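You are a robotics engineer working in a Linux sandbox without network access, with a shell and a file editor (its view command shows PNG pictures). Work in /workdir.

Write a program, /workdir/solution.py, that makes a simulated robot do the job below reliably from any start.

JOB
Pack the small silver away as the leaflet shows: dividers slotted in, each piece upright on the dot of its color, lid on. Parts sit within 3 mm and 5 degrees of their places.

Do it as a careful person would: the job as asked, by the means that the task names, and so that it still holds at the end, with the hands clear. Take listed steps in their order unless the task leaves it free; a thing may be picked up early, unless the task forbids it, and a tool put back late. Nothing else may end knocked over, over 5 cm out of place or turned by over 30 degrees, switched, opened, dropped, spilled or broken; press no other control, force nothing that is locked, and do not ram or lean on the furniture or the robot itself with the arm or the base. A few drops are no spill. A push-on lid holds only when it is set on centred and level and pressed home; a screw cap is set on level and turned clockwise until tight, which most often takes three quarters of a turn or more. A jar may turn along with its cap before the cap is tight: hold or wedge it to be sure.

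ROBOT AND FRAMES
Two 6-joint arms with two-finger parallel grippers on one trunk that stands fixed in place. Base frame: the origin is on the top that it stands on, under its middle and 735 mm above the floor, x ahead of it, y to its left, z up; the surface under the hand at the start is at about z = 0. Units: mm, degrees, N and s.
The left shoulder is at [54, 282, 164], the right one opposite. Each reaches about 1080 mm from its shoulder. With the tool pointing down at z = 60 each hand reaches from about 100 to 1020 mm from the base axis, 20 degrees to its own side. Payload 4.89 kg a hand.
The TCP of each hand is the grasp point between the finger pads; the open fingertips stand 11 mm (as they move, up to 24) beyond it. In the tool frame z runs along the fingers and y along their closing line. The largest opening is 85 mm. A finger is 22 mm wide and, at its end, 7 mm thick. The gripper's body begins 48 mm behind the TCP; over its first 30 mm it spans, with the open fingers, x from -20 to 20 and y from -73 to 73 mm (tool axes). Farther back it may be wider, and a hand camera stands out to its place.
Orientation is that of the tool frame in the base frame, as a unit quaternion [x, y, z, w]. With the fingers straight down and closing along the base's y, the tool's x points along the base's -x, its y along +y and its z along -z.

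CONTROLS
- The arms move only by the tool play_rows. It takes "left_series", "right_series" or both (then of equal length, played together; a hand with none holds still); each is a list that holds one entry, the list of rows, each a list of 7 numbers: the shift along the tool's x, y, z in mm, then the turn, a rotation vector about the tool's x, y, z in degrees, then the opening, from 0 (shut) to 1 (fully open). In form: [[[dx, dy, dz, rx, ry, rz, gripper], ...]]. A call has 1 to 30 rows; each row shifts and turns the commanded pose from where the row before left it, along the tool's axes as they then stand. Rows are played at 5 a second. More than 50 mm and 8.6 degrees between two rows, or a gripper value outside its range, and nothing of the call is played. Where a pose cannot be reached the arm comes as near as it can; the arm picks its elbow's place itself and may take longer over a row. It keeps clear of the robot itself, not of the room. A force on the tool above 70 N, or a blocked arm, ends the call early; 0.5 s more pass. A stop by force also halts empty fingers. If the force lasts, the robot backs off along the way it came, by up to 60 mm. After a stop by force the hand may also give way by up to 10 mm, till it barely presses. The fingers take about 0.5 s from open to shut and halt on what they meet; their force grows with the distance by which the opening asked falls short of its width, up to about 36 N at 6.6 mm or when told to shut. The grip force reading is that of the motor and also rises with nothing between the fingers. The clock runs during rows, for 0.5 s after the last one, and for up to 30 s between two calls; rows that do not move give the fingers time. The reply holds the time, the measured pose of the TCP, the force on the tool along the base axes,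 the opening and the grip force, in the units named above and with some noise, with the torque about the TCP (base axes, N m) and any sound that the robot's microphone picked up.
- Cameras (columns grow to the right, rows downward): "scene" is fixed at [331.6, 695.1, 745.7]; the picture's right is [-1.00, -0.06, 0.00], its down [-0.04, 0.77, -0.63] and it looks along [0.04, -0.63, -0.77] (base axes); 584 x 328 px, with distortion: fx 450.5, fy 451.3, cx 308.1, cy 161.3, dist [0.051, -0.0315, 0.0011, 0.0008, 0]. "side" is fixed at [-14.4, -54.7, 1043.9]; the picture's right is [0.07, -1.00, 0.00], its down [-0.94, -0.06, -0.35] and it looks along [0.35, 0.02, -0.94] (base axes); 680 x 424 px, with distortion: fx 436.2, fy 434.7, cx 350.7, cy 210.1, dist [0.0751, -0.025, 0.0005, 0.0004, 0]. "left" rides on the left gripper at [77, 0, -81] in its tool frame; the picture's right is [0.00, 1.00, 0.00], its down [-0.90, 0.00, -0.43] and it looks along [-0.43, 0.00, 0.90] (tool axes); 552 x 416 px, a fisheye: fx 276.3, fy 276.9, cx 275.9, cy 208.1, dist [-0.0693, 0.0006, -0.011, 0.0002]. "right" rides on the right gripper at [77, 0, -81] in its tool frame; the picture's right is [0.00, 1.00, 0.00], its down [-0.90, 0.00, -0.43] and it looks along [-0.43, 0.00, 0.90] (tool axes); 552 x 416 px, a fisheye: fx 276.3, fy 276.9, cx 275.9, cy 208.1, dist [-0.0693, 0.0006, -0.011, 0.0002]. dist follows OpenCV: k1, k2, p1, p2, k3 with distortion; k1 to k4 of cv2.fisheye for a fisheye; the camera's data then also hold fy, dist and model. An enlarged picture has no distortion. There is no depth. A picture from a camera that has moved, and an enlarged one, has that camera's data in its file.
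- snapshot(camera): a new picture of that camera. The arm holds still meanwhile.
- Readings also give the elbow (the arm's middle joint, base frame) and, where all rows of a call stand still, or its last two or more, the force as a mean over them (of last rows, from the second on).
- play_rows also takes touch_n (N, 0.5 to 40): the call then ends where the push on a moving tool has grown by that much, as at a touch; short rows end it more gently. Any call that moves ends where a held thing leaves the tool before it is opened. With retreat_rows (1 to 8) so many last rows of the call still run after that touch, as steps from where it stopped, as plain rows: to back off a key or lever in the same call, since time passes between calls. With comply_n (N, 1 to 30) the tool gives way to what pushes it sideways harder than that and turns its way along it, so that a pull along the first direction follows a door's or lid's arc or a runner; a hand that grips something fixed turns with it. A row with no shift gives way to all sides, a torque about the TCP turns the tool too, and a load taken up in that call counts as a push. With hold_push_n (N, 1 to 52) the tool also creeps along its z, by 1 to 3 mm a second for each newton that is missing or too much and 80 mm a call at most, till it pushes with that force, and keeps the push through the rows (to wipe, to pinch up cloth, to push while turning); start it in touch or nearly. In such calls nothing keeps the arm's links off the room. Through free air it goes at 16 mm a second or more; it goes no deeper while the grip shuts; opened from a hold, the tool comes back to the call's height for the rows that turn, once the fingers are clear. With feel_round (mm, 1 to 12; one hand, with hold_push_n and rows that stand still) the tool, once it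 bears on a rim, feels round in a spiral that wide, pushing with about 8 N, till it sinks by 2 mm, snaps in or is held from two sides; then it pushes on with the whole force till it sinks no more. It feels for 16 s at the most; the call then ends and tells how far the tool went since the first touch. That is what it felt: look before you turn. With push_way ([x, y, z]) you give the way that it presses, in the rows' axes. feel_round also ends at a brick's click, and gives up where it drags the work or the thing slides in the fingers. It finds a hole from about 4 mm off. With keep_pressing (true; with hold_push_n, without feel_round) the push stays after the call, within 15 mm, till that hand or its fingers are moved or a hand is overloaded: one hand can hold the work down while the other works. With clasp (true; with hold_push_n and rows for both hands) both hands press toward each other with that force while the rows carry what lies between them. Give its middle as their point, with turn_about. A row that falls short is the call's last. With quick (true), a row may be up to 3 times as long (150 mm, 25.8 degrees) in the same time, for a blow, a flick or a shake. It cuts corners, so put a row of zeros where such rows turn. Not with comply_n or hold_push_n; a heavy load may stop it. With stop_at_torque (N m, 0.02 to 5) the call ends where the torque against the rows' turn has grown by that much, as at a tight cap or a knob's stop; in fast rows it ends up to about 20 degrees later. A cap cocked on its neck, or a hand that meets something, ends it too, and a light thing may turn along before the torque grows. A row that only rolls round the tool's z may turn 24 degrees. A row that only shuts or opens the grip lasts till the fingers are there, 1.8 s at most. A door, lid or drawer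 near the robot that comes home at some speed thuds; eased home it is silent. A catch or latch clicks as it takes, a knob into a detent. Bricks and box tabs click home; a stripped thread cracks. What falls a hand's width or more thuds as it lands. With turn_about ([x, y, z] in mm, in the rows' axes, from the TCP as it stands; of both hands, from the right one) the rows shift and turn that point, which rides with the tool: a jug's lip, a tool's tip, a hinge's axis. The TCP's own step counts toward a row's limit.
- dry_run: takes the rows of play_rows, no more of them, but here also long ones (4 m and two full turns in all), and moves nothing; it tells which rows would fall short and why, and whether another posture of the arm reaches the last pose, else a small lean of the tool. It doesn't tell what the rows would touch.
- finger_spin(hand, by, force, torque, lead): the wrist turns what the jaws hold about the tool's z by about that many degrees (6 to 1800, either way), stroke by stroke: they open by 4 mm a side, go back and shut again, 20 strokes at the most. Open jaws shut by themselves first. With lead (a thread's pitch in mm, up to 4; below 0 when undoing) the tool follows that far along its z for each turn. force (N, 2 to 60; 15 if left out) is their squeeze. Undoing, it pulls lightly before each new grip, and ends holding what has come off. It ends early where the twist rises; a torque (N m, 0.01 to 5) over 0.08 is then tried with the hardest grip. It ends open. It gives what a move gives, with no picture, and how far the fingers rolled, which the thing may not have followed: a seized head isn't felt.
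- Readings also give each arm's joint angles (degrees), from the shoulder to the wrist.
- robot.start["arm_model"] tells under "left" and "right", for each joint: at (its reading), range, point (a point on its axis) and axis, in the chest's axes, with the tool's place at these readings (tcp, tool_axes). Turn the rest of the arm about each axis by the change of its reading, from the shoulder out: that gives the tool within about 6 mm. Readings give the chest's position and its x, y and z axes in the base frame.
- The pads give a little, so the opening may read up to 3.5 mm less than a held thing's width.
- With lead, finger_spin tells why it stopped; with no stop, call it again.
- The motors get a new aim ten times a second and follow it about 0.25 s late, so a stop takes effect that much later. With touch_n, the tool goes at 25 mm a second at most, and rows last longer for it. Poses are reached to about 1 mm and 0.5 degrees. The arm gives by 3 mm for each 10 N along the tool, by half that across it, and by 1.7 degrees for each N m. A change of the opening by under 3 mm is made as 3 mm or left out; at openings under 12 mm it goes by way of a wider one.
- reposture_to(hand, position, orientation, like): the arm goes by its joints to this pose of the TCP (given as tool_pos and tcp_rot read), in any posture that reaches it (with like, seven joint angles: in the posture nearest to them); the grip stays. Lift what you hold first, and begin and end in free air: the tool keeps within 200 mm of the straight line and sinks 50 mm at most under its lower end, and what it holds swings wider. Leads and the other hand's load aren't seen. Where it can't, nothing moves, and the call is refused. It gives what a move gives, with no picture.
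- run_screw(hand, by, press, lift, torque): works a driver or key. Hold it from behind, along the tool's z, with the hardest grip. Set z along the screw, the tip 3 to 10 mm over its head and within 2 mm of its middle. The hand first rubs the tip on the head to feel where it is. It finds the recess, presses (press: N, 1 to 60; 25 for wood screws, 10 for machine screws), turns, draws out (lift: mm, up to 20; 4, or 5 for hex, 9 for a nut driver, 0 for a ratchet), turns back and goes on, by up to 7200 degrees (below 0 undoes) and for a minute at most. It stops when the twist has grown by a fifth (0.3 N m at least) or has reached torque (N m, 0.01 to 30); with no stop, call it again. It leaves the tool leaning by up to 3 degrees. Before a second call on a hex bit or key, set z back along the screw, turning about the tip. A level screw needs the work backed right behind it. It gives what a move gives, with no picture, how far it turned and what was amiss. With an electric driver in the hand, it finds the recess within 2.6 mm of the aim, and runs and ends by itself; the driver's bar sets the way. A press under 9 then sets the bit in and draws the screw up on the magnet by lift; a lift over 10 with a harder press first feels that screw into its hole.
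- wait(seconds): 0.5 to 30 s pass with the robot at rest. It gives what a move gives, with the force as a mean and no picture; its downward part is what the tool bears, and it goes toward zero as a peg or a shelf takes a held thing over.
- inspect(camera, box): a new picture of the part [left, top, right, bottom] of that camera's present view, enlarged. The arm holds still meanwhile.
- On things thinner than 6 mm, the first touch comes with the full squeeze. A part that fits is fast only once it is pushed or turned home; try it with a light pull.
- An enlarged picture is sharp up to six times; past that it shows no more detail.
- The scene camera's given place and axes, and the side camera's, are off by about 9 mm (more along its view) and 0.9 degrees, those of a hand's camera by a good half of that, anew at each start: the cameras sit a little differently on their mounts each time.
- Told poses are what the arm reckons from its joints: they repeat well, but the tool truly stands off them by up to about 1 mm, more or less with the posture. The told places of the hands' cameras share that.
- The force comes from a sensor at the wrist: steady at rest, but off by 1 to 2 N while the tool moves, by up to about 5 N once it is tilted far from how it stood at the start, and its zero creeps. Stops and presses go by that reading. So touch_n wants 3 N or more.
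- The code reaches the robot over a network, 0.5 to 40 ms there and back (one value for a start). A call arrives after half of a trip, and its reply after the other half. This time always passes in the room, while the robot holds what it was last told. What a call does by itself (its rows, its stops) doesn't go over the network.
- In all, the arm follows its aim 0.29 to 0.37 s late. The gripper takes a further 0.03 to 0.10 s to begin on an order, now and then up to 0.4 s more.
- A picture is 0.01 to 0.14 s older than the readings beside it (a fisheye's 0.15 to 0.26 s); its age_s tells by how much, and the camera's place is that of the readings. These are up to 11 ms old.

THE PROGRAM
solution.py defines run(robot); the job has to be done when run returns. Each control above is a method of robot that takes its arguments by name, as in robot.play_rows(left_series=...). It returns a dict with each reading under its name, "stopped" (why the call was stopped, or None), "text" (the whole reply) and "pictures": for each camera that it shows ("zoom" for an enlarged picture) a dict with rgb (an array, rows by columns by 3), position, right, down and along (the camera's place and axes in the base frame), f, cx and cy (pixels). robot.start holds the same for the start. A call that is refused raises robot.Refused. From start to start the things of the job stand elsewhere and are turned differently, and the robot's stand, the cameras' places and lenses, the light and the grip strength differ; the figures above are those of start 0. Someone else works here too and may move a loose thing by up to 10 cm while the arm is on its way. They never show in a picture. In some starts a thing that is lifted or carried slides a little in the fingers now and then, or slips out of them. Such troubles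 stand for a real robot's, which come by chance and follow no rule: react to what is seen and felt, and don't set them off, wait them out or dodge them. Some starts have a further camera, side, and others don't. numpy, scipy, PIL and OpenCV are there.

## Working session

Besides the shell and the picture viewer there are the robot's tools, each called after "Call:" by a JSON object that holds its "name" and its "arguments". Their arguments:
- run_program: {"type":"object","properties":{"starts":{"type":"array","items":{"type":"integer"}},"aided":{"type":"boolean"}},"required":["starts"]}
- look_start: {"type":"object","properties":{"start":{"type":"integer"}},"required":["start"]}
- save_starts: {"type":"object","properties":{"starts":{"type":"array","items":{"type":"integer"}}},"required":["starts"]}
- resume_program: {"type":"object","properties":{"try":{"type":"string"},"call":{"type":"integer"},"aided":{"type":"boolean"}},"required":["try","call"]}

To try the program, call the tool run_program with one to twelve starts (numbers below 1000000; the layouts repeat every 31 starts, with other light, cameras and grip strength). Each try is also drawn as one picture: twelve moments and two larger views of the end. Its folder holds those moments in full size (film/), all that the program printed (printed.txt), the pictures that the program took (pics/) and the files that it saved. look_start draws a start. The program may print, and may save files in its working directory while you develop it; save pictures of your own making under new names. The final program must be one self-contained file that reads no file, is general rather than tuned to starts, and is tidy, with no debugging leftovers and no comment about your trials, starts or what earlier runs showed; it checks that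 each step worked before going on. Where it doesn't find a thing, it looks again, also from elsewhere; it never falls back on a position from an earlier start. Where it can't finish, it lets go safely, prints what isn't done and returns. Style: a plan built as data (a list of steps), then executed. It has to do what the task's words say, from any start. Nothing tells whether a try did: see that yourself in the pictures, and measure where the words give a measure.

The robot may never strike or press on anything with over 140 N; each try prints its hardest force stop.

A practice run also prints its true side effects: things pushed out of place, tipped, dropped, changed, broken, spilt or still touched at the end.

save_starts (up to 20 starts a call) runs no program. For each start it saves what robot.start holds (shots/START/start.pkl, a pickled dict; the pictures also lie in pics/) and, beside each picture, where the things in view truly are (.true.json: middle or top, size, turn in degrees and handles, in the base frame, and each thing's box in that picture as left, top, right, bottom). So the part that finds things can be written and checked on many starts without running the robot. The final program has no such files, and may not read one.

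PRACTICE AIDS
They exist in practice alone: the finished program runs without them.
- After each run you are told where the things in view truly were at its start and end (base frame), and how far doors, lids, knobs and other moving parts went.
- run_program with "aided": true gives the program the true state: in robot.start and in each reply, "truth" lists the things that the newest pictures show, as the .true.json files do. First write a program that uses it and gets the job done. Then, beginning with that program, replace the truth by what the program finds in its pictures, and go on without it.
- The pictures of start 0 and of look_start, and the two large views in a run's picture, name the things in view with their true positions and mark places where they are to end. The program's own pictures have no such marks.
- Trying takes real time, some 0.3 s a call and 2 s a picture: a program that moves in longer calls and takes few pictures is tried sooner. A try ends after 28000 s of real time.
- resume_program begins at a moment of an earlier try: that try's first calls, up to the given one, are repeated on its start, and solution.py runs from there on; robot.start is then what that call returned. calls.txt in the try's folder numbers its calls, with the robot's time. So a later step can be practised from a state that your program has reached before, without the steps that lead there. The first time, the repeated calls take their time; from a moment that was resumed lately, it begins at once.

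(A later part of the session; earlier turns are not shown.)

```bash
cd /workdir && cat src/50_box.py src/55_models.py src/57_find.py
```

```text
# ---------------------------------------------------------------- the box
# Its frame lies in the middle of its floor, with y along its length.

MAT_Z, FLOOR_Z, RIM_HEIGHT, BOX_INSIDE, DOT_RADIUS = 8.0, 20.0, 25.4, (116.0, 290.0), 20.0
FLOOR_COLOUR = np.array([200, 190, 165])
DOTS = np.array([(60.0 * i, 58.0 * j, 0.0) for j in range(-2, 3) for i in (-0.5, 0.5)])
DOT_EDGES = Edges.join([circle_edges(dot, DOT_RADIUS, -BRIGHT) for dot in DOTS])
TABLE = Chart((-110, -640), (640, 560), 2.0)


def rectangle_edges(half_x, half_y, z, tint=(0, 0, 0), spacing=4.0):
    return Edges.join(
        [line_edges((s * half_x, 5 - half_y, z), (s * half_x, half_y - 5, z), (s, 0, 0), tint, spacing) for s in (-1, 1)]
        + [line_edges((5 - half_x, s * half_y, z), (half_x - 5, s * half_y, z), (0, s, 0), tint, spacing) for s in (-1, 1)])


RIM_EDGES = rectangle_edges(BOX_INSIDE[0] / 2, BOX_INSIDE[1] / 2, RIM_HEIGHT, -BRIGHT)


def stencil(chart, yaw, reach):
    """The x and y of a square patch of the chart in the frame of a thing turned by yaw."""
    ticks = np.arange(-int(reach / chart.step), int(reach / chart.step) + 1) * chart.step
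    return np.moveaxis(np.dstack(np.meshgrid(ticks, ticks)) @ rot_z(yaw)[:2, :2], 2, 0)


def correlate(image, kernel):
    return cv2.filter2D(image.astype(np.float32), -1, kernel.astype(np.float32), borderType=cv2.BORDER_CONSTANT)


def spot_box(view):
    """The box's rough pose by the pattern of its dots, or None."""
    colours, shown = TABLE.lay_out(view, FLOOR_Z)
    pale = np.log(colours.min(2) + 10)
    pale = np.clip(pale - cv2.GaussianBlur(pale, (0, 0), 20 / TABLE.step), -0.25, 0.25) * shown
    best = (0.55, None)
    for yaw in range(-88, 92, 4):
        x, y = stencil(TABLE, yaw, 150)
        inside = (np.abs(x) < 52) & (np.abs(y) < 139)
        floor = np.min([np.hypot(x - dot[0], y - dot[1]) for dot in DOTS], 0) > DOT_RADIUS
        kernel = (floor - floor[inside].mean()) * inside
        score = correlate(pale, kernel) / np.sqrt((correlate(pale ** 2, inside) + 10) * (kernel ** 2).sum())
        row, column = np.unravel_index(score.argmax(), score.shape)
        if score[row, column] > best[0]:
            best = (score[row, column], pose_of(TABLE.place(column, row, FLOOR_Z), rot_z(yaw)))
    return best[1]


def calibrate(views, box):
    """Finds how the camera truly sits on its hand, and the box's pose, from views of the dots."""
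    sightings = []
    for view in views:
        seen, share = fit_pose([view], box, lambda *_: DOT_EDGES, (12, 12, 12, 1, 1, 2), (9, 9, 9, 5, 3, 1.5))
        if share > 0.5:
            sightings.append(seek_edges(view, seen, DOT_EDGES, 1.2))
    if len(sightings) < 4:
        raise Trouble("too few views show the dots")

    def box_at(values):
        return nudged(box, [*values[6:9], 0, 0, values[9]])

    def misses(values):
        for sighting in sightings:
            sighting.view.correct(values[:6].copy())
        height = box_at(values)[2, 3] - FLOOR_Z
        return np.concatenate([0.1 * s.misses(box_at(values)) for s in sightings] + [values[:3] / 100, [0.3 * height]])

    fit = least_squares(misses, np.r_[views[0].correction, np.zeros(4)], loss="soft_l1", f_scale=0.1)
    if 10 * np.median(np.abs(fit.fun)) > 0.45:
        raise Trouble("the views of the dots do not agree")
    return fit.x[:6], box_at(fit.x)


def read_dots(view, box):
    """The floor's colour, and for each dot the kind of piece that belongs on it."""
    def colour(places):
        return np.median(view.colours(apply(box, places)), 0)

    floor = colour([(0, y, 0) for y in range(-120, 121, 8)])
    kinds = []
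    for dot in DOTS:
        red, green, blue = colour(dot + circle_edges((0, 0, 0), 8, BRIGHT).points) / floor
        kinds.append("pepper pot" if red > 1.6 * green else "salt cellar" if blue > 1.6 * green else "cup")
    return floor, kinds


# ---------------------------------------------------------------- the things
# A thing's frame lies at its middle, with z up when it stands as it should.

GOLD, RED, BLUE, GREEN = np.array([(0.2, 0.4, -1), (0.7, -1, 0), (-0.5, -0.5, 1), (-1, 0.9, 0)])
PLAIN = np.zeros(3)


def tinge(rgb, tint):
    return (rgb @ tint / (rgb.mean(-1) + 15)).astype(np.float32)


def paint(rgb, tint):
    """From 0 to 1, how surely these colours have the tint."""
    return np.clip((tinge(rgb, tint) - 0.08) / 0.2, 0, 1)


def thinned(edges, eye):
    """Leaves out the points that this eye sees close beside earlier ones."""
    rays = unit(eye - edges.points)
    crowded = cdist(rays, rays) * np.linalg.norm(eye - edges.points, axis=1) < 1.9
    keep = np.zeros(len(rays), bool)
    for k, near in enumerate(crowded):
        keep[k] = not (near & keep).any()
    return edges.only(keep)


@dataclass
class Grasp:
    """The tool's pose and the point between the pads in the thing's frame, and the thing's width there."""
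    tool: np.ndarray
    contact: np.ndarray
    width: float

    @staticmethod
    def at(contact, depth, width, yaw, slant):
        axes = rot_z(yaw) @ rot_y(slant) @ DOWN
        return Grasp(pose_of(contact + (depth - fingertip(width)) * axes[:, 2], axes), contact, width)


class Turned:
    """A round piece: a profile of (radius, height), a painted band, and rings where its look changes.

    A ring is (radius, height, outward and upward part of the way in which the tint falls, tint)."""
    TIP_HEIGHT = 35
    symmetries = np.array([pose_of(axes=rot_z(yaw)) for yaw in range(0, 360, 15)])

    def __init__(self, profile, tint, band, rings, grip_height):
        profile = np.array(profile, float)
        self.tint, self.radius, self.height = tint, *profile.max(0)
        self.profile, self.band = profile - (0, self.height / 2), np.subtract(band, self.height / 2)
        self.rings = Edges.join([self.ring(*ring) for ring in rings])
        self.rests = (0, min(range(80, 100), key=lambda tilt: self.lowest(rot_y(tilt))), 180)
        stretches = [np.linspace(a, b, 2 + int(np.linalg.norm(b - a) / 2.5))
                     for a, b in zip(self.profile, self.profile[1:])]
        section = np.concatenate([np.c_[s, np.tile(unit(s[-1] - s[0])[::-1] * (1, -1), (len(s), 1))] for s in stretches])
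        radius, z, outward, upward = (column[:, None, None] for column in section.T)
        around = np.array([heading(angle) for angle in range(0, 361, 8)])
        self.skin = np.concatenate([radius * around + z * UP, outward * around + upward * UP], 2)
        self.balls = np.concatenate([beads(*[(self.radius - 4) * way + s * (self.height / 2 - 4) * UP for s in (-1, 1)], 5, 3)
                                     for way in around[::5]])
        self.grasps = []
        for slant in sorted(range(-150, 151, 15), key=abs):
            z = grip_height - self.height / 2 - (9 if abs(slant) > 125 else 0)
            depth = grip_height - self.TIP_HEIGHT if abs(slant) < 20 else 8 if abs(slant) < 125 else 6
            self.grasps.append(Grasp.at(z * UP, depth, 2 * self.radius_at(z), 0, slant))

    def ring(self, radius, z, outward, upward, tint):
        edges = circle_edges((0, 0, z - self.height / 2), radius, tint, 45)
        return Edges.of(edges.points, edges.along, unit(outward * edges.out + upward * UP), tint)

    def radius_at(self, z):
        return np.interp(z, self.profile[1:-1, 1], self.profile[1:-1, 0], left=0, right=0)

    def solids(self, pose):
        return [Drum(nudged(pose, (0, 0, -self.height / 2, 0, 0, 0)), self.radius, self.height)]

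    def edges(self, eye):
        """The edges that show from this eye, which is given in the thing's frame."""
        facing = ((eye - self.skin[..., :3]) * self.skin[..., 3:]).sum(2)
        found = []
        for skin, level in ((self.skin, facing), (self.skin.swapaxes(0, 1), facing.T)):
            crossed = level[1:] * level[:-1] < 0
            share = (level[:-1][crossed] / (level[:-1] - level[1:])[crossed])[:, None]
            found.append(skin[:-1][crossed] * (1 - share) + skin[1:][crossed] * share)
        points, normals = np.split(np.concatenate(found), 2, 1)
        painted = (points[:, 2:] >= self.band[0]) & (points[:, 2:] <= self.band[1])
        outline = Edges.of(points, unit(np.cross(normals, eye - points)), unit(normals), painted * self.tint)
        edges = Edges.join([self.rings, outline])
        sight = edges.points[:, None] + np.arange(1.0, 62, 1.5)[:, None] * unit(eye - edges.points)[:, None]
        clear = np.hypot(sight[..., 0], sight[..., 1]) > self.radius_at(sight[..., 2]) - 0.25
        return thinned(edges.only(clear.all(1)), eye)

    def lowest(self, axes):
        """How far the thing reaches below its middle when it is turned like this."""
        return np.max(self.profile[:, 0] * np.hypot(axes[2, 0], axes[2, 1]) - self.profile[:, 1] * axes[2, 2])


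class Slab:
    """A flat-sided thing with its length along x."""
    symmetries = np.array([np.eye(4), pose_of(axes=rot_z(180))])

    def __init__(self, size, tint, crease, grasps, notches=()):
        self.size, self.height, self.tint, self.grasps = np.array(size, float), size[2], tint, grasps
        self.radius, self.crease = np.linalg.norm(self.size) / 2, crease
        self.sides, balls, axes = [], [], np.eye(3)
        for (i, j), a, b in itertools.product(((2, 1), (2, 0), (0, 1)), (1, -1), (1, -1)):
            first, second, along = a * axes[i], b * axes[j], axes[3 - i - j]
            middle, length = (first + second) * self.size / 2, self.size @ along
            half = along * max(length / 2 - 2, 0.5)
            edges = line_edges(middle - half, middle + half, first + second, tint, max(2.5, length / 40))
            plain = [all(abs(x - notch) > 6 for notch in notches) for x in edges.points[:, 0]]
            self.sides.append((first, second, edges.only(np.array(plain))))
            balls.append(beads(middle - half, middle + half, 2, 10))
        self.balls = np.concatenate(balls)

    def solids(self, pose):
        return [Block(pose, self.size)]

    def edges(self, eye):
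        creases, outline = [], []
        for first, second, edges in self.sides:
            shown = [(eye - edges.points[0]) @ face > 0 for face in (first, second)]
            if shown[0] != shown[1]:
                outline.append(edges)
            elif shown[0] and first[2] > 0:
                creases.append(Edges.of(edges.points, edges.along, second - first, self.crease))
        return thinned(Edges.join(creases + outline), eye)

    def lowest(self, axes):
        return np.abs(axes[2]) @ self.size / 2


class Lid(Slab):
    KNOB_RADIUS, KNOB_HEIGHT = 12.0, 24.0
    symmetries = np.eye(4)[None]

    def __init__(self, size):
        self.knob = (size[2] / 2 + self.KNOB_HEIGHT) * UP
        super().__init__(size, RED, PLAIN, [Grasp.at(self.knob - 5 * UP, 13, 2 * self.KNOB_RADIUS, yaw, 0) for yaw in (90, -90)])

    def solids(self, pose):
        return super().solids(pose) + [Drum(pose @ pose_of(self.height / 2 * UP), self.KNOB_RADIUS, self.KNOB_HEIGHT)]


def divider(length, grip_places, notches):
    grasps = [Grasp.at(np.array([x, 0, 5]), 9, 3, 0, 0) for x in grip_places]
    return Slab((length, 3, 30), BRIGHT, BRIGHT, grasps, notches)


MODELS = {
    "long divider": divider(288, [0], (-87, -29, 29, 87)),
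    "short divider": divider(114, [-18, 18], [0]),
    "cup": Turned([(0, 0), (18, 0), (18, 2.2), (8, 6), (3.6, 10), (5.2, 15.5), (3.4, 20.5), (5, 22.5), (11, 26),
                   (14.8, 30), (17, 35), (18.3, 42), (19, 50), (19, 56), (0, 56)], GOLD, (99, 99),
                  [(18, 56, 1, 0, GOLD), (19, 56, 1, 1, PLAIN), (18, 2.2, 1, 1, PLAIN)], 50),
    "pepper pot": Turned([(0, 0), (19, 0), (19, 3), (16.3, 6), (15, 41.5), (16, 42), (16, 45.5), (13.6, 51), (9, 54.4),
                          (4, 55.8), (0, 56)], RED, (6.5, 41),
                         [(16.3, 6, 0.3, -1, RED), (16, 42, -0.3, 1, RED), (19, 3, 1, 1, PLAIN)], 43),
    "salt cellar": Turned([(0, 0), (18, 0), (18, 2.5), (9, 8), (11, 12), (19, 17), (20, 19), (20, 26), (19.5, 26.2),
                           (19.5, 47), (0, 47)], BLUE, (26.1, 47.5),
                          [(17, 47, 1, 0, PLAIN), (20, 26, 0.3, -1, BLUE), (18, 2.5, 1, 1, PLAIN)], 40),
    "lid": Lid((306, 132, 64)),
}
PIECES, DIVIDERS = ("cup", "pepper pot", "salt cellar"), ("long divider", "short divider")


def clear_sight(eye, points, solids):
    """Which points no solid hides from the eye; only the first stretch of each sight line is tested."""
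    sight = points[:, None] + np.arange(3.0, 150, 2.5)[:, None] * unit(eye - points)[:, None]
    return gap_to(solids, sight, 0) > 0


def fit_model(model, views, pose, slack, reaches, solids=(), axes=None, tinted=True):
    near = [solid for solid in solids if solid.distance(pose[:3, 3]) < model.radius + 70]

    def edges_for(view, now):
        edges = model.edges(apply(inverse(now), view.eye))
        edges.tint = edges.tint * tinted
        return edges.only(clear_sight(view.eye, apply(now, edges.points), near))

    return fit_pose(views, pose, edges_for, slack, reaches, axes)


def painted_right(model, views, pose, solids):
    """False if the views show a piece's painted band and it has not its colour."""
    points, normals = np.split(model.skin.reshape(-1, 6), 2, 1)
    band = (points[:, 2] > model.band[0] + 1) & (points[:, 2] < model.band[1] - 1)
    points, normals, found = apply(pose, points[band]), normals[band] @ pose[:3, :3].T, []
    for view in views if band.any() else ():
        shown = ((unit(view.eye - points) * normals).sum(1) > 0.25) & view.sees(points) & clear_sight(view.eye, points, solids)
        found += list(paint(view.colours(points), model.tint)[shown])
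    return len(found) < 20 or np.mean(found) > 0.08


def brought_to_rest(model, views, pose, levels, solids):
    """A piece's pose, made exact if it stands or lies on one of these levels."""
    pose = levelled(pose)
    for tilt, level in itertools.product(model.rests, levels):
        axes = rot_z(yaw_of(pose @ pose_of(axes=rot_z(90))) - 90) @ rot_y(tilt)
        resting = pose_of((*pose[:2, 3], level + model.lowest(axes)), axes)
        if (np.array(apart(resting, pose)) < 4).all():
            slack = (4, 4, 0, 0, 0, 4 * (0 < tilt < 180))
            return fit_model(model, views, resting, slack, (1.5, 1, 0.8), solids, LEVEL)[0]
    return pose


def fit_held(model, view, pose, pads):
    """Fits a thing that may have turned about the pads' closing line or sunk; `pads` is the tool's frame at the contact."""
    def misgiving(fit):
        distance, angle = apart(fit[0], pose)
        return distance / 200 + angle / 150 - fit[1]

    near, steady = fit_model(model, [view], pose, (1, 1, 0, 0, 0, 0), (1.2, 0.8), axes=tipping(unit(view.eye - pose[:3, 3])))
    steady *= apart(near, pose)[0] < 1.3
    if steady > 0.85:
        return pose, steady
    guesses = [shifted(pads @ pose_of(axes=rot_y(turn)) @ inverse(pads) @ pose, -sink * UP)
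               for turn in (0, -7, 7, -15, 15, -24, 24) for sink in (0, 3, 6, 10)]
    slid, share = min([fit_model(model, [view], guess, (2, 0.3, 2, 0.5, 3, 0.5), (2, 1.2, 0.8), axes=pads[:3, :3])
                       for guess in guesses], key=misgiving)
    return (slid, share) if share > steady + 0.2 else (pose, steady)


# ---------------------------------------------------------------- finding things on the table

class Patch:
    """The surroundings of a place as one view shows them, with their edges brought out."""
    STEP, REACH = 0.7, 130

    def __init__(self, view, centre, tint):
        self.eye, self.range, self.ray = view.eye, np.linalg.norm(centre - view.eye), unit(centre - view.eye)
        self.axes = tipping(self.ray)[:, :2]
        ticks = np.arange(-self.REACH, self.REACH + 1) * self.STEP
        pixels = view.pixels(centre + np.dstack(np.meshgrid(ticks, ticks)) @ self.axes.T)
        rgb = sample(cv2.GaussianBlur(view.rgb, (0, 0), max(0.4, 0.35 * view.scale(centre))), pixels)
        self.shown = cv2.erode((sample(view.open_view, pixels) > 0.99).astype(np.float32), np.ones((5, 5)))
        xx, xy, yy = edge_moments(rgb)
        self.grain = self.blurred(np.dstack([xx - yy, 2 * xy]) / (xx + yy + 0.003)[..., None])
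        self.slope = self.blurred(-4 * np.dstack(gradient(paint(rgb, tint))))

    def blurred(self, image):
        return cv2.GaussianBlur(image * self.shown[..., None], (0, 0), 0.9 / self.STEP).reshape(-1, 2)

    def cells(self, points):
        offsets = points - self.eye
        return (offsets @ self.axes) * self.range / (offsets @ self.ray)[..., None] / self.STEP

    def support(self, pose, edges, shifts):
        """How well the picture bears out these edges of a thing, for each shift of its pose."""
        points = apply(pose, edges.points)
        cells = self.cells(points)
        normals = unit(self.cells(points + edges.along @ pose[:3, :3].T) - cells)[:, ::-1] * (1, -1)
        normals *= np.sign(((self.cells(points + edges.out @ pose[:3, :3].T) - cells) * normals).sum(1))[:, None]
        moves = self.cells(pose[:3, 3] + shifts) - self.cells(pose[:3, 3])
        row = (1, 2 * self.REACH + 1)
        where = ((np.round(cells) + self.REACH) @ row).astype(int) + (np.round(moves) @ row).astype(int)[:, None]
        doubled = np.c_[normals[:, 0] ** 2 - normals[:, 1] ** 2, 2 * normals.prod(1)]
        tinted = edges.tint.any(1)
        return (np.tensordot(self.grain.take(where, 0, mode="clip"), doubled, 2)
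                + np.tensordot(self.slope.take(where[:, tinted], 0, mode="clip"), normals[tinted], 2)
                - 0.12 * self.shown.take(where, mode="clip") @ (1 + 3 * tinted)) / 100


def gradient(image):
    return [cv2.Sobel(image, cv2.CV_32F, *order, scale=1 / 8) for order in ((1, 0), (0, 1))]


def edge_moments(rgb):
    dx, dy = gradient(np.log(rgb + 15))
    return (dx * dx).sum(2), (dx * dy).sum(2), (dy * dy).sum(2)


@functools.lru_cache(maxsize=None)
def usual_edges(model, slant, distance):
    return model.edges(distance * rot_y(slant) @ UP)


def attitudes(*tilts):
    return [rot_z(yaw) @ rot_y(tilt) for tilt, step in tilts for yaw in range(0, 360, step)]


RESTING = attitudes((0, 360), (17, 45), (90, 10))
TUMBLED = RESTING + attitudes((32, 20), (48, 15), (62, 15), (76, 15), (105, 15), (125, 20), (150, 30), (180, 360))


def search_pose(model, views, near, levels, turns=RESTING, reach=24):
    """Tries a piece in these attitudes round a place, on supports of these heights; gives (score, pose)."""
    patches = [Patch(view, np.array([*near[:2], np.mean(levels) + 25]), model.tint) for view in views]
    ticks = np.arange(-reach, reach + 1, 2.0)
    shifts = np.array([(x, y, 0) for x in ticks for y in ticks if np.hypot(x, y) <= reach])
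    best = (-np.inf, None)
    for axes, level in itertools.product(turns, levels):
        pose = pose_of((*near[:2], level + model.lowest(axes)), axes)
        scores = 0
        for patch in patches:
            eye = apply(inverse(pose), patch.eye)
            edges = usual_edges(model, 4 * round(angle_between(eye, UP) / 4), 40 * round(patch.range / 40))
            facing = nudged(pose, (0, 0, 0, 0, 0, np.degrees(np.arctan2(eye[1], eye[0]))))
            scores = scores + patch.support(facing, edges, shifts) / len(patches)
        if scores.max() > best[0]:
            best = (scores.max(), shifted(pose, shifts[scores.argmax()]))
    return best


def blend(views, z, feature):
    """A feature of the pictures laid out on the table at this height, and where it is known; steep views count most."""
    total, weights, places = 0, 0, TABLE.places(z)
    for view in views:
        pixels = view.pixels(places)
        weight = (sample(view.open_view, pixels) > 0.99) * unit(view.eye - places)[..., 2] ** 8
        total, weights = total + weight * sample(feature(view), pixels), weights + weight
    return (total / (weights + 1e-6)).astype(np.float32), weights > 0.03


def busyness(view):
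    """High where edges of several directions meet."""
    xx, xy, yy = edge_moments(cv2.GaussianBlur(view.rgb, (0, 0), 1.0))
    weight = cv2.erode(view.open_view, np.ones((5, 5))) / (xx + yy + 0.006)
    xx, xy, yy = (cv2.GaussianBlur(v * weight, (0, 0), 7) for v in (xx, xy, yy))
    return xx + yy - np.hypot(xx - yy, 2 * xy)


def peaks(score, least, spacing):
    """Rows and columns of the local maxima, the highest first."""
    tops = np.argwhere((score > least) & (score == ndimage.maximum_filter(score, int(2 * spacing / TABLE.step))))
    return tops[np.argsort(-score[tuple(tops.T)])]


def best_views(views, place, count):
    """The steepest views that show a place."""
    showing = [view for view in views if view.sees(ball_points(place, 25)).mean() > 0.75]
    return sorted(showing, key=lambda view: unit(place - view.eye)[2])[:count]


def hunches(kind, views):
    """Places where a piece of this kind may be, by its paint or, for a lying cup, by its many edges."""
    z = {"cup": 58, "pepper pot": 26, "salt cellar": 42}[kind]
    painted, known = blend(views, z, lambda view: paint(view.rgb, MODELS[kind].tint))
    tops = list(peaks(cv2.GaussianBlur(painted * known, (0, 0), 8 / TABLE.step), 0.05, 22))
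    if kind == "cup":
        tops += list(peaks(np.multiply(*blend(views, 24, busyness)), 0.17, 22))
    return [TABLE.place(column, row, 30) for row, column in tops]


def either_side(image, offset, axis):
    return np.maximum(np.roll(image, offset, axis), np.roll(image, -offset, axis))


def spot_oblongs(level, known, z, size, yaws, contrast):
    """The rectangles of this size that stand out from a chart on all sides, as (score, pose), the clearest first."""
    level = np.where(known, level, level[known].mean()).astype(np.float32)
    length, width = (2 * int(side / TABLE.step / 2) + 1 for side in size)
    side = int(np.hypot(*level.shape))
    best, turn = np.full(level.shape, -np.inf), np.zeros(level.shape)
    for yaw in yaws:
        warp = cv2.getRotationMatrix2D((level.shape[1] / 2, level.shape[0] / 2), float(yaw), 1)
        warp[:, 2] += (side - np.array(level.shape[::-1])) / 2
        turned = cv2.warpAffine(level, warp, (side, side), borderMode=cv2.BORDER_REPLICATE)

        flanks = either_side(cv2.blur(turned, (5, 3)), width // 2 + 3, 0)
        ridge = np.clip((cv2.blur(turned, (5, width)) - flanks) / contrast, 0, 1)
        weakest = cv2.erode(cv2.blur(ridge, (7, 1)), np.ones((1, length - 8)))
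        score = (cv2.blur(ridge, (length, 1)) + weakest - either_side(ridge, length // 2 + 4, 1)) / 2
        score = cv2.warpAffine(score, warp, level.shape[::-1], flags=cv2.WARP_INVERSE_MAP | cv2.INTER_LINEAR) * known
        best, turn = np.maximum(best, score), np.where(score > best, yaw, turn)
    return [(best[row, column], pose_of(TABLE.place(column, row, z), rot_z(turn[row, column])))
            for row, column in peaks(best, 0.25, 20)]


def lightness(view):
    return np.log(view.rgb[..., :2].mean(2) + 15)


def spot_mat(views):
    """The green mat as a block."""
    green = np.multiply(*blend(views, MAT_Z, lambda view: tinge(view.rgb, GREEN))) > 0.17
    green = ndimage.binary_opening(green, iterations=3)
    labels, count = ndimage.label(green)
    wide = np.isin(labels, [k + 1 for k in range(count) if (labels == k + 1).sum() * TABLE.step ** 2 > 4000])
    if not wide.any():
        raise Trouble("the mat is not in sight")
    middle, size, yaw = cv2.minAreaRect(TABLE.places(0)[wide][:, :2].astype(np.float32))
    return Block(pose_of((*middle, 0), rot_z(yaw)), (size[0] + 6, size[1] + 6, 2 * MAT_Z))


def spot_leaflet(views, box):
    """The leaflet that leans on its stand behind the box, as solids."""
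    def whiteness(view):
        return np.clip((view.rgb.min(2) / (view.rgb.max(2) + 5) - 0.6) / 0.1, 0, 1)

    beyond = TABLE.places(0) - box[:3, 3]
    white = np.multiply(*blend(views, 15, whiteness)) * (beyond[..., 0] > 100) * (np.abs(beyond[..., 1]) < 400)
    depth, width = int(30 / TABLE.step), int(420 / TABLE.step)
    sheet = cv2.blur(white, (depth, width))
    score = sheet - np.roll(sheet, depth, 1) - 0.3 * either_side(cv2.blur(white, (depth, 9)), width // 2 + 5, 0)
    row, column = np.unravel_index(score.argmax(), score.shape)
    if score[row, column] < 0.15:
        raise Trouble("the leaflet is not in sight")
    foot = pose_of(TABLE.place(column, row, 0) - (17, 0, 0))
    return [Block(foot @ pose_of(axes=rot_y(26)) @ pose_of((25, 0, 140)), (50, 430, 330)),
            Block(foot @ pose_of((140, 0, 75)), (150, 430, 150))]
```

```bash
cd /workdir && cat src/60_cell.py
```

```text
# ---------------------------------------------------------------- the work place

COUNTS = {"lid": 1, "long divider": 1, "short divider": 4, "salt cellar": 2, "pepper pot": 2, "cup": 6}
CLUTTER_TOP = 84.0
TABLE_TOP = Block(pose_of((300, 0, -50)), (1400, 1800, 100))
CLUTTER = Block(pose_of((300, 0, 0)), (1400, 1800, 2 * CLUTTER_TOP))
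OUT_OF_BOUNDS = [Block(pose_of((1175, 0, 0)), (1000, 4000, 4000)), Block(pose_of((1040, 1480, 0)), (1000, 2000, 4000))]
OUT_OF_BOUNDS += [Block(pose_of((0, 1500 * side, 0)), (4000, 1000, 4000)) for side in (-1, 1)]
UNSEEN_BACK = [Block(pose_of((660, 0, 140)), (340, 900, 280))]
BOX_PARTS = [Block(pose_of((0, 0, -6)), (132, 306, 12))]
BOX_PARTS += [Block(pose_of((60 * s, 0, RIM_HEIGHT / 2)), (4, 298, RIM_HEIGHT)) for s in (-1, 1)]
BOX_PARTS += [Block(pose_of((0, 147 * s, RIM_HEIGHT / 2)), (124, 4, RIM_HEIGHT)) for s in (-1, 1)]
TOOL_TURNS = np.array([rot_z(yaw) @ rot_y(tilt) @ DOWN for yaw in range(0, 360, 30) for tilt in (0, 22, -18)])
SURVEY_SPOTS = {"left": [(320, 400), (320, 230), (130, 200), (480, 130), (110, -90), (110, -280), (260, -400)],
                "right": [(150, 40), (330, 0), (480, -100), (300, -200), (500, -380), (330, -480), (130, 330)]}
CALIBRATION_VIEWS = [(0, 0, 0, 230), (0, 0, 20, 300), (0, 70, 0, 300), (0, 150, 0, 230), (130, 0, 15, 260),
                     (0, 0, -20, 200), (-130, 0, 15, 260), (0, -70, 0, 300), (0, -150, 0, 230)]


@dataclass(eq=False)
class Thing:
    kind: str
    pose: np.ndarray
    home: np.ndarray = None
    """Its place in the box's frame, once it is packed."""

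    @property
    def model(self):
        return MODELS[self.kind]

    @property
    def centre(self):
        return self.pose[:3, 3]

    @property
    def tilt(self):
        return angle_between(self.pose[:3, 2], UP)

    def solids(self):
        return self.model.solids(self.pose)

    def corners(self, margin):
        """Points round the thing for a picture to take in."""
        points = self.model.balls[:, :3]
        low, high = points.min(0) - margin, points.max(0) + margin
        return apply(self.pose, list(itertools.product(*np.linspace(low, high, 3).T)))


class Cell:
    """The two arms and what is known of the table. One arm works while the other is parked."""

    def __init__(self, robot):
        self.robot, self.arms = robot, {hand: Arm(robot, hand) for hand in HANDS}
        for hand in HANDS:
            self.arms[hand].other = self.arms[other_than(hand)]
        self.hand, self.boxes, self.dot_kinds, self.things = None, {}, None, []
        self.leaflet, self.mat, self.holders, self.last_seen = UNSEEN_BACK, None, [], None
        self.random = np.random.default_rng(1)

    @property
    def arm(self):
        return self.arms[self.hand]

    @property
    def box(self):
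        """The box's pose as the working arm finds it."""
        return self.boxes[self.hand] if self.hand in self.boxes else next(iter(self.boxes.values()))

    def hands(self):
        return sorted(HANDS, key=lambda hand: hand != self.hand)

    def solids(self, without=None):
        parts = [Block(self.box @ part.pose, part.size) for part in BOX_PARTS] if self.boxes else []
        return TRUNK + OUT_OF_BOUNDS + self.leaflet + parts + [s for thing in self.things if thing is not without for s in thing.solids()]

    def high_solids(self, without=None):
        """What is in the way of moves above the table's clutter."""
        tall = [thing for thing in self.things if thing is not without
                and thing.centre[2] + thing.model.lowest(thing.pose[:3, :3]) > CLUTTER_TOP - 2 or thing.kind == "lid"]
        return [CLUTTER] + TRUNK + OUT_OF_BOUNDS + self.leaflet + [s for thing in tall if thing is not without for s in thing.solids()]

    # ------------------------------------------------------------ getting about

    def swing(self, arm, joints, load=NO_LOAD, without=None, stride=42):
        """Takes an arm through free air to these joint angles."""
        arm.settle()
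        balls = np.r_[hand_balls(arm.jaw * FULL_OPENING), hand_balls(arm.opening)]
        for seed in range(5):
            way = find_way(arm.hand, arm.joints, joints, arm.other.joints, balls, load, self.high_solids(without), seed)
            if way is None:
                continue
            steps = joint_steps(arm.hand, way, stride, 7.5)
            poses = list(tool_poses(arm.hand, steps)[1:])
            tight = own_gap(arm.hand, steps, arm.other.joints).min() < 25
            if not tight or arm.can_follow(poses):
                arm.play(poses)
                return
        raise NoWay(f"no way for the {arm.hand} arm")

    def use(self, hand):
        """Parks the other arm, so that this one has the whole table."""
        other = self.arms[other_than(hand)]
        if np.abs(other.joints - PARKED).max() > 3:
            self.swing(other, PARKED)
            other.settle()
        self.hand = hand
        return self.arm

    def travel(self, pose, **options):
        joints = solve_joints(self.hand, pose, POSTURE)[0]
        if np.isnan(joints).any():
            raise NoWay(f"the {self.hand} arm does not reach that far")
        self.swing(self.arm, joints, **options)
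        self.arm.settle()
        if apart(self.arm.pose, pose)[0] > 8:
            raise Trouble(f"the {self.hand} arm did not get to its pose")

    def reachable(self, hand, poses):
        """Joint angles for these poses, and which of them the open hand may take up in free air."""
        joints = solve_joints(hand, poses, POSTURE)
        fine = ~np.isnan(joints).any(1) & (np.abs(joints[:, 4] - 90) < 65)
        fine[fine] = own_gap(hand, joints[fine], PARKED) > 4
        fine[fine] = room_gap(hand, joints[fine], HAND_HULL, self.high_solids()) > 14
        return joints, fine

    # ------------------------------------------------------------ looking

    def viewpoints(self, hand, points, distance, slants, without):
        """Tool poses that show these points: poses, joint angles, directions to the camera, and how much is hidden."""
        arm, centre = self.arms[hand], points.mean(0)
        start = self.random.uniform(0, 30)
        ways = np.array([rot_z(start + yaw) @ rot_y(slant) @ UP for slant in slants for yaw in range(0, 360, 30 if slant else 360)])
        ways, turns = np.repeat(ways, len(TOOL_TURNS), 0), np.tile(TOOL_TURNS, (len(ways), 1, 1))
        eyes = centre + distance * ways
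        poses = np.tile(np.eye(4), (len(ways), 1, 1))
        poses[:, :3, :3], poses[:, :3, 3] = turns, eyes - turns @ arm.mount[:3, 3]
        local = np.einsum("nki,nij->nkj", np.r_[[centre], points] - eyes[:, None], turns @ arm.mount[:3, :3])
        hidden = 1 - sample(arm.outlook, arm.lens.pixels(local)).mean(1)
        joints, fine = self.reachable(hand, poses)
        fine &= (unit(local[:, 0])[:, 2] > 0.85) & (hidden < 0.5)
        poses, joints, ways, eyes, hidden = (column[fine] for column in (poses, joints, ways, eyes, hidden))
        sight = centre + np.linspace(0.1, 0.85, 16)[:, None] * (eyes - centre)[:, None]
        own = [Rod(a[:, None], b[:, None], radius) for a, b, radius in arm_rods(hand, joints)[:6]]
        hidden += np.clip(1 - gap_to(own + TRUNK + self.leaflet, sight, 0) / 40, 0, 2)
        hidden += np.clip(1 - gap_to(self.solids(without), sight, 0) / 18, 0, 1) / 2
        return poses, joints, ways, hidden + np.clip(1 - own_gap(hand, joints, PARKED) / 30, 0, 1) / 4

    def look(self, points, distance, slants, count, without=None, hands=None, zoom=True, earlier=()):
        """Pictures of these points from directions that lie well apart, also from those of the earlier ones."""
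        options = {}
        for hand in hands or self.hands():
            options[hand] = self.viewpoints(hand, points, distance, slants, without)
            ways = options[hand][2][options[hand][3] < 0.4]
            if len(ways) and (count == 1 or (ways @ ways.T).min() < 0.8):
                break
        else:
            hand = max(options, key=lambda hand: (options[hand][3] < 1).sum())
        poses, joints, ways, hidden = options[hand]
        arm, views, left = self.use(hand) if len(poses) else None, [], np.ones(len(poses), bool)
        for _ in range(count + 4):
            if len(views) == count or not left.any():
                break
            cost = 5 * hidden + np.abs(joints - arm.joints).max(1) / 150
            for view in [*earlier, *views]:
                cost += 4 * np.maximum(ways @ unit(view.eye - points.mean(0)) - 0.55, 0)
            choice = np.flatnonzero(left)[cost[left].argmin()]
            left &= np.abs(joints - joints[choice]).max(1) > 12
            arm.set_jaw(FULL_OPENING)
            with contextlib.suppress(NoWay):
                self.travel(poses[choice])
                views.append(arm.close_up(points) if zoom else arm.snapshot())
        return views

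    def overlook(self, spot, distance=370, hands=None):
        """A wide picture from above a spot of the table, in a list; an empty list if no arm gets there."""
        ring = circle_edges((*spot, 20), 150, PLAIN, 12).points
        return self.look(ring, distance, (0, 14), 1, hands=hands, zoom=False)

    def survey(self, hand, jitter=0):
        return [view for spot in SURVEY_SPOTS[hand]
                for view in self.overlook(spot + self.random.uniform(-jitter, jitter, 2), hands=[hand])]

    def learn_camera(self, hand):
        """Finds the box, and from its dots how the hand's camera sits and sees colours."""
        arm, box = self.use(hand), self.box if self.boxes else None
        for spot in itertools.product((280, 180, 380), (0, 150, -150)):
            if box is None:
                box = next(map(spot_box, self.overlook(spot, hands=[hand])), None)
        if box is None:
            raise Trouble("the box is not in sight")
        corners, views = apply(box, rectangle_edges(70, 150, 0).points), []
        for along, yaw, tilt, distance in CALIBRATION_VIEWS:
            axes = rot_z(yaw + self.random.uniform(-4, 4)) @ rot_y(tilt) @ DOWN
            eye = apply(box, (0, along, 0)) - distance * axes @ rot_y(-10) @ UP
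            pose = pose_of(eye - axes @ NOMINAL_MOUNT[:3, 3], axes)
            if self.reachable(hand, pose[None])[1][0]:
                self.travel(pose)
                views.append(arm.close_up(corners))
        arm.correction, self.boxes[hand] = calibrate(views, box)
        floor, self.dot_kinds = read_dots(views[0], self.box)
        arm.balance = arm.balance * FLOOR_COLOUR / FLOOR_COLOUR.mean() * floor.mean() / floor
        if any(self.dot_kinds.count(kind) != COUNTS[kind] for kind in PIECES):
            raise Trouble("the dots' colours are not clear")

    def box_in(self, view, without):
        """The box's pose as this view shows it, which takes out the small errors of the arm's present posture."""
        edges = Edges.join([DOT_EDGES, RIM_EDGES])
        edges = edges.only(clear_sight(view.eye, apply(self.box, edges.points), self.solids(without)[len(TRUNK):]))
        pose, share = fit_pose([view], self.box, lambda *_: edges, (1, 1, 0, 0, 0, 0.1), (1.8, 1.2))
        return pose if share > 0.4 and apart(pose, self.box)[0] < 2.5 else self.box

    # ------------------------------------------------------------ keeping track of the things

    def levels_at(self, place):
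        """Heights of what a thing near this place may rest on."""
        ground = np.array([*place[:2], MAT_Z])
        if Block(self.box, (*BOX_INSIDE, 99)).distance(ground) < 0:
            return FLOOR_Z, FLOOR_Z + MODELS["long divider"].height
        if any(thing.kind == "lid" and thing.solids()[0].distance(ground + 30 * UP) < 0 for thing in self.things):
            return MAT_Z + MODELS["lid"].height,
        inside = Block(self.mat.pose, (*self.mat.size[:2], 999)).distance(ground)
        return (0, MAT_Z) if abs(inside) < 45 else (MAT_Z,) if inside < 0 else (0,)

    def taken(self, place, without=None):
        return gap_to(self.solids(without), np.array([[place]]), 0)[0] < 6

    def candidates(self, kind, views):
        """Things of this kind that the views may show, the likeliest first, each with whether it is beyond doubt."""
        model, found = MODELS[kind], []
        if kind in PIECES:
            for near in hunches(kind, views):
                showing = best_views(views, near, 3)
                if showing and not self.taken(near) and not any(
                        score > 0.3 and np.linalg.norm((pose[:3, 3] - near)[:2]) < 24 for score, pose in found):
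                    found.append(search_pose(model, showing, near, self.levels_at(near)))
            found.sort(key=lambda entry: -entry[0])
            return [(Thing(kind, pose), score > 0.33) for score, pose in found if score > 0.07]
        top, feature = MAT_Z + model.height, (lambda view: tinge(view.rgb, RED)) if kind == "lid" else lightness
        yaws = np.arange(-180, 0, 400 / model.size[0])
        poses = spot_oblongs(*blend(views, top, feature), top - model.height / 2, model.size[:2], yaws, 0.3)
        return [(Thing(kind, pose), score > 0.6) for score, pose in poses[:12]]

    def measure(self, thing, views, enough=0.38):
        """Refits a thing near its supposed pose; gives False if the views do not show enough of its edges there."""
        model, solids = thing.model, self.solids(thing)
        if thing.kind in DIVIDERS and thing.home is not None:
            seat = self.box @ thing.home
            pose, share = fit_model(model, views, seat, (0, 0.3, 1, 0, 0.5, 0), (1.4, 1, 0.8), solids, tinted=False)
            ends = apply(pose, [(side * model.size[0] / 2, 0, 0) for side in (-1, 1)])
            thing.pose = seat if ends[:, 2].max() - seat[2, 3] < 3 else pose
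            return share > enough - 0.08
        if thing.kind not in PIECES:
            pose, share = fit_model(model, views, thing.pose, (5, 5, 2, 1, 1, 3), (6, 3, 1.5, 1), solids)
            found = share > max(enough, 0.45)
            thing.pose = pose if found else thing.pose
            return found
        levels = self.levels_at(thing.centre)
        for turns in (RESTING, TUMBLED):
            score, pose = search_pose(model, views, thing.centre, levels, turns)
            pose, share = fit_model(model, views, pose, (4, 4, 4, 8, 8, 0), (2.5, 1.5, 1, 0.8), solids)
            found = score > 0.12 and share > max(enough, 0.5 * (turns is RESTING)) and not self.taken(pose[:3, 3], thing)
            if found and (pose[2, 2] > 0.9 or painted_right(model, views, pose, solids)):
                thing.pose = brought_to_rest(model, views, pose, levels, solids)
                return True
        return False

    def examine(self, thing):
        """Looks closely at a thing from two sides, and from two more if in doubt; gives False if it is not there."""
        distance, views = max(215, 1.6 * thing.model.radius), []
        for enough in (0.54, 0.38):
            views += self.look(thing.corners(16), distance, (22, 34), 2, thing, earlier=views)
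            if views and self.measure(thing, views, enough):
                return True
        return False

    def missing(self):
        return [kind for kind, count in COUNTS.items() if sum(thing.kind == kind for thing in self.things) < count]

    def take_stock(self, views):
        """Adds the things that are not accounted for, as far as these views show them: first those beyond doubt."""
        doubtful = []
        for kind in self.missing():
            for thing, sure in self.candidates(kind, views):
                if not sure:
                    doubtful.append(thing)
                elif kind in self.missing() and not self.taken(thing.centre):
                    self.things.append(thing)
        misses = []
        for thing in doubtful:
            if thing.kind in self.missing() and misses.count(thing.kind) < 4 and not self.taken(thing.centre):
                if self.examine(thing):
                    self.things.append(thing)
                else:
                    misses.append(thing.kind)

    def find_missing(self):
        """Looks round where a thing was last seen, then over the whole table, till every thing is accounted for."""
        if self.last_seen is not None and self.missing():
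            ring = circle_edges((*self.last_seen[:2], 20), 120, PLAIN, 12).points
            self.take_stock(self.look(ring, 300, (0, 14, 24), 3, zoom=False))
        if self.missing():
            self.take_stock([view for hand in self.hands() for view in self.survey(hand, 20)])
        if self.missing():
            self.things = [thing for thing in self.things if thing.home is not None or self.examine(thing)]
            self.take_stock([view for hand in self.hands() for view in self.survey(hand, 70)])
        if self.missing():
            raise Trouble("not found: " + ", ".join(self.missing()))

    def lose(self, thing):
        """Forgets where a thing was, so that it will be looked for."""
        self.things.remove(thing)
        self.last_seen = thing.centre
        raise Trouble(f"a {thing.kind} is not where it was")

    def get_to_know(self):
        views = []
        for hand in HANDS:
            if hand not in self.boxes:
                self.learn_camera(hand)
            views += self.survey(hand, 10)
        self.mat = spot_mat(views)
        self.leaflet = spot_leaflet(views, self.box)
        self.take_stock(views)
        self.find_missing()
        self.holders = [Block(thing.pose @ pose_of((0, 0, -11)), (thing.model.size[0], 18, 9))
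                        for thing in self.things if thing.kind in DIVIDERS]
```

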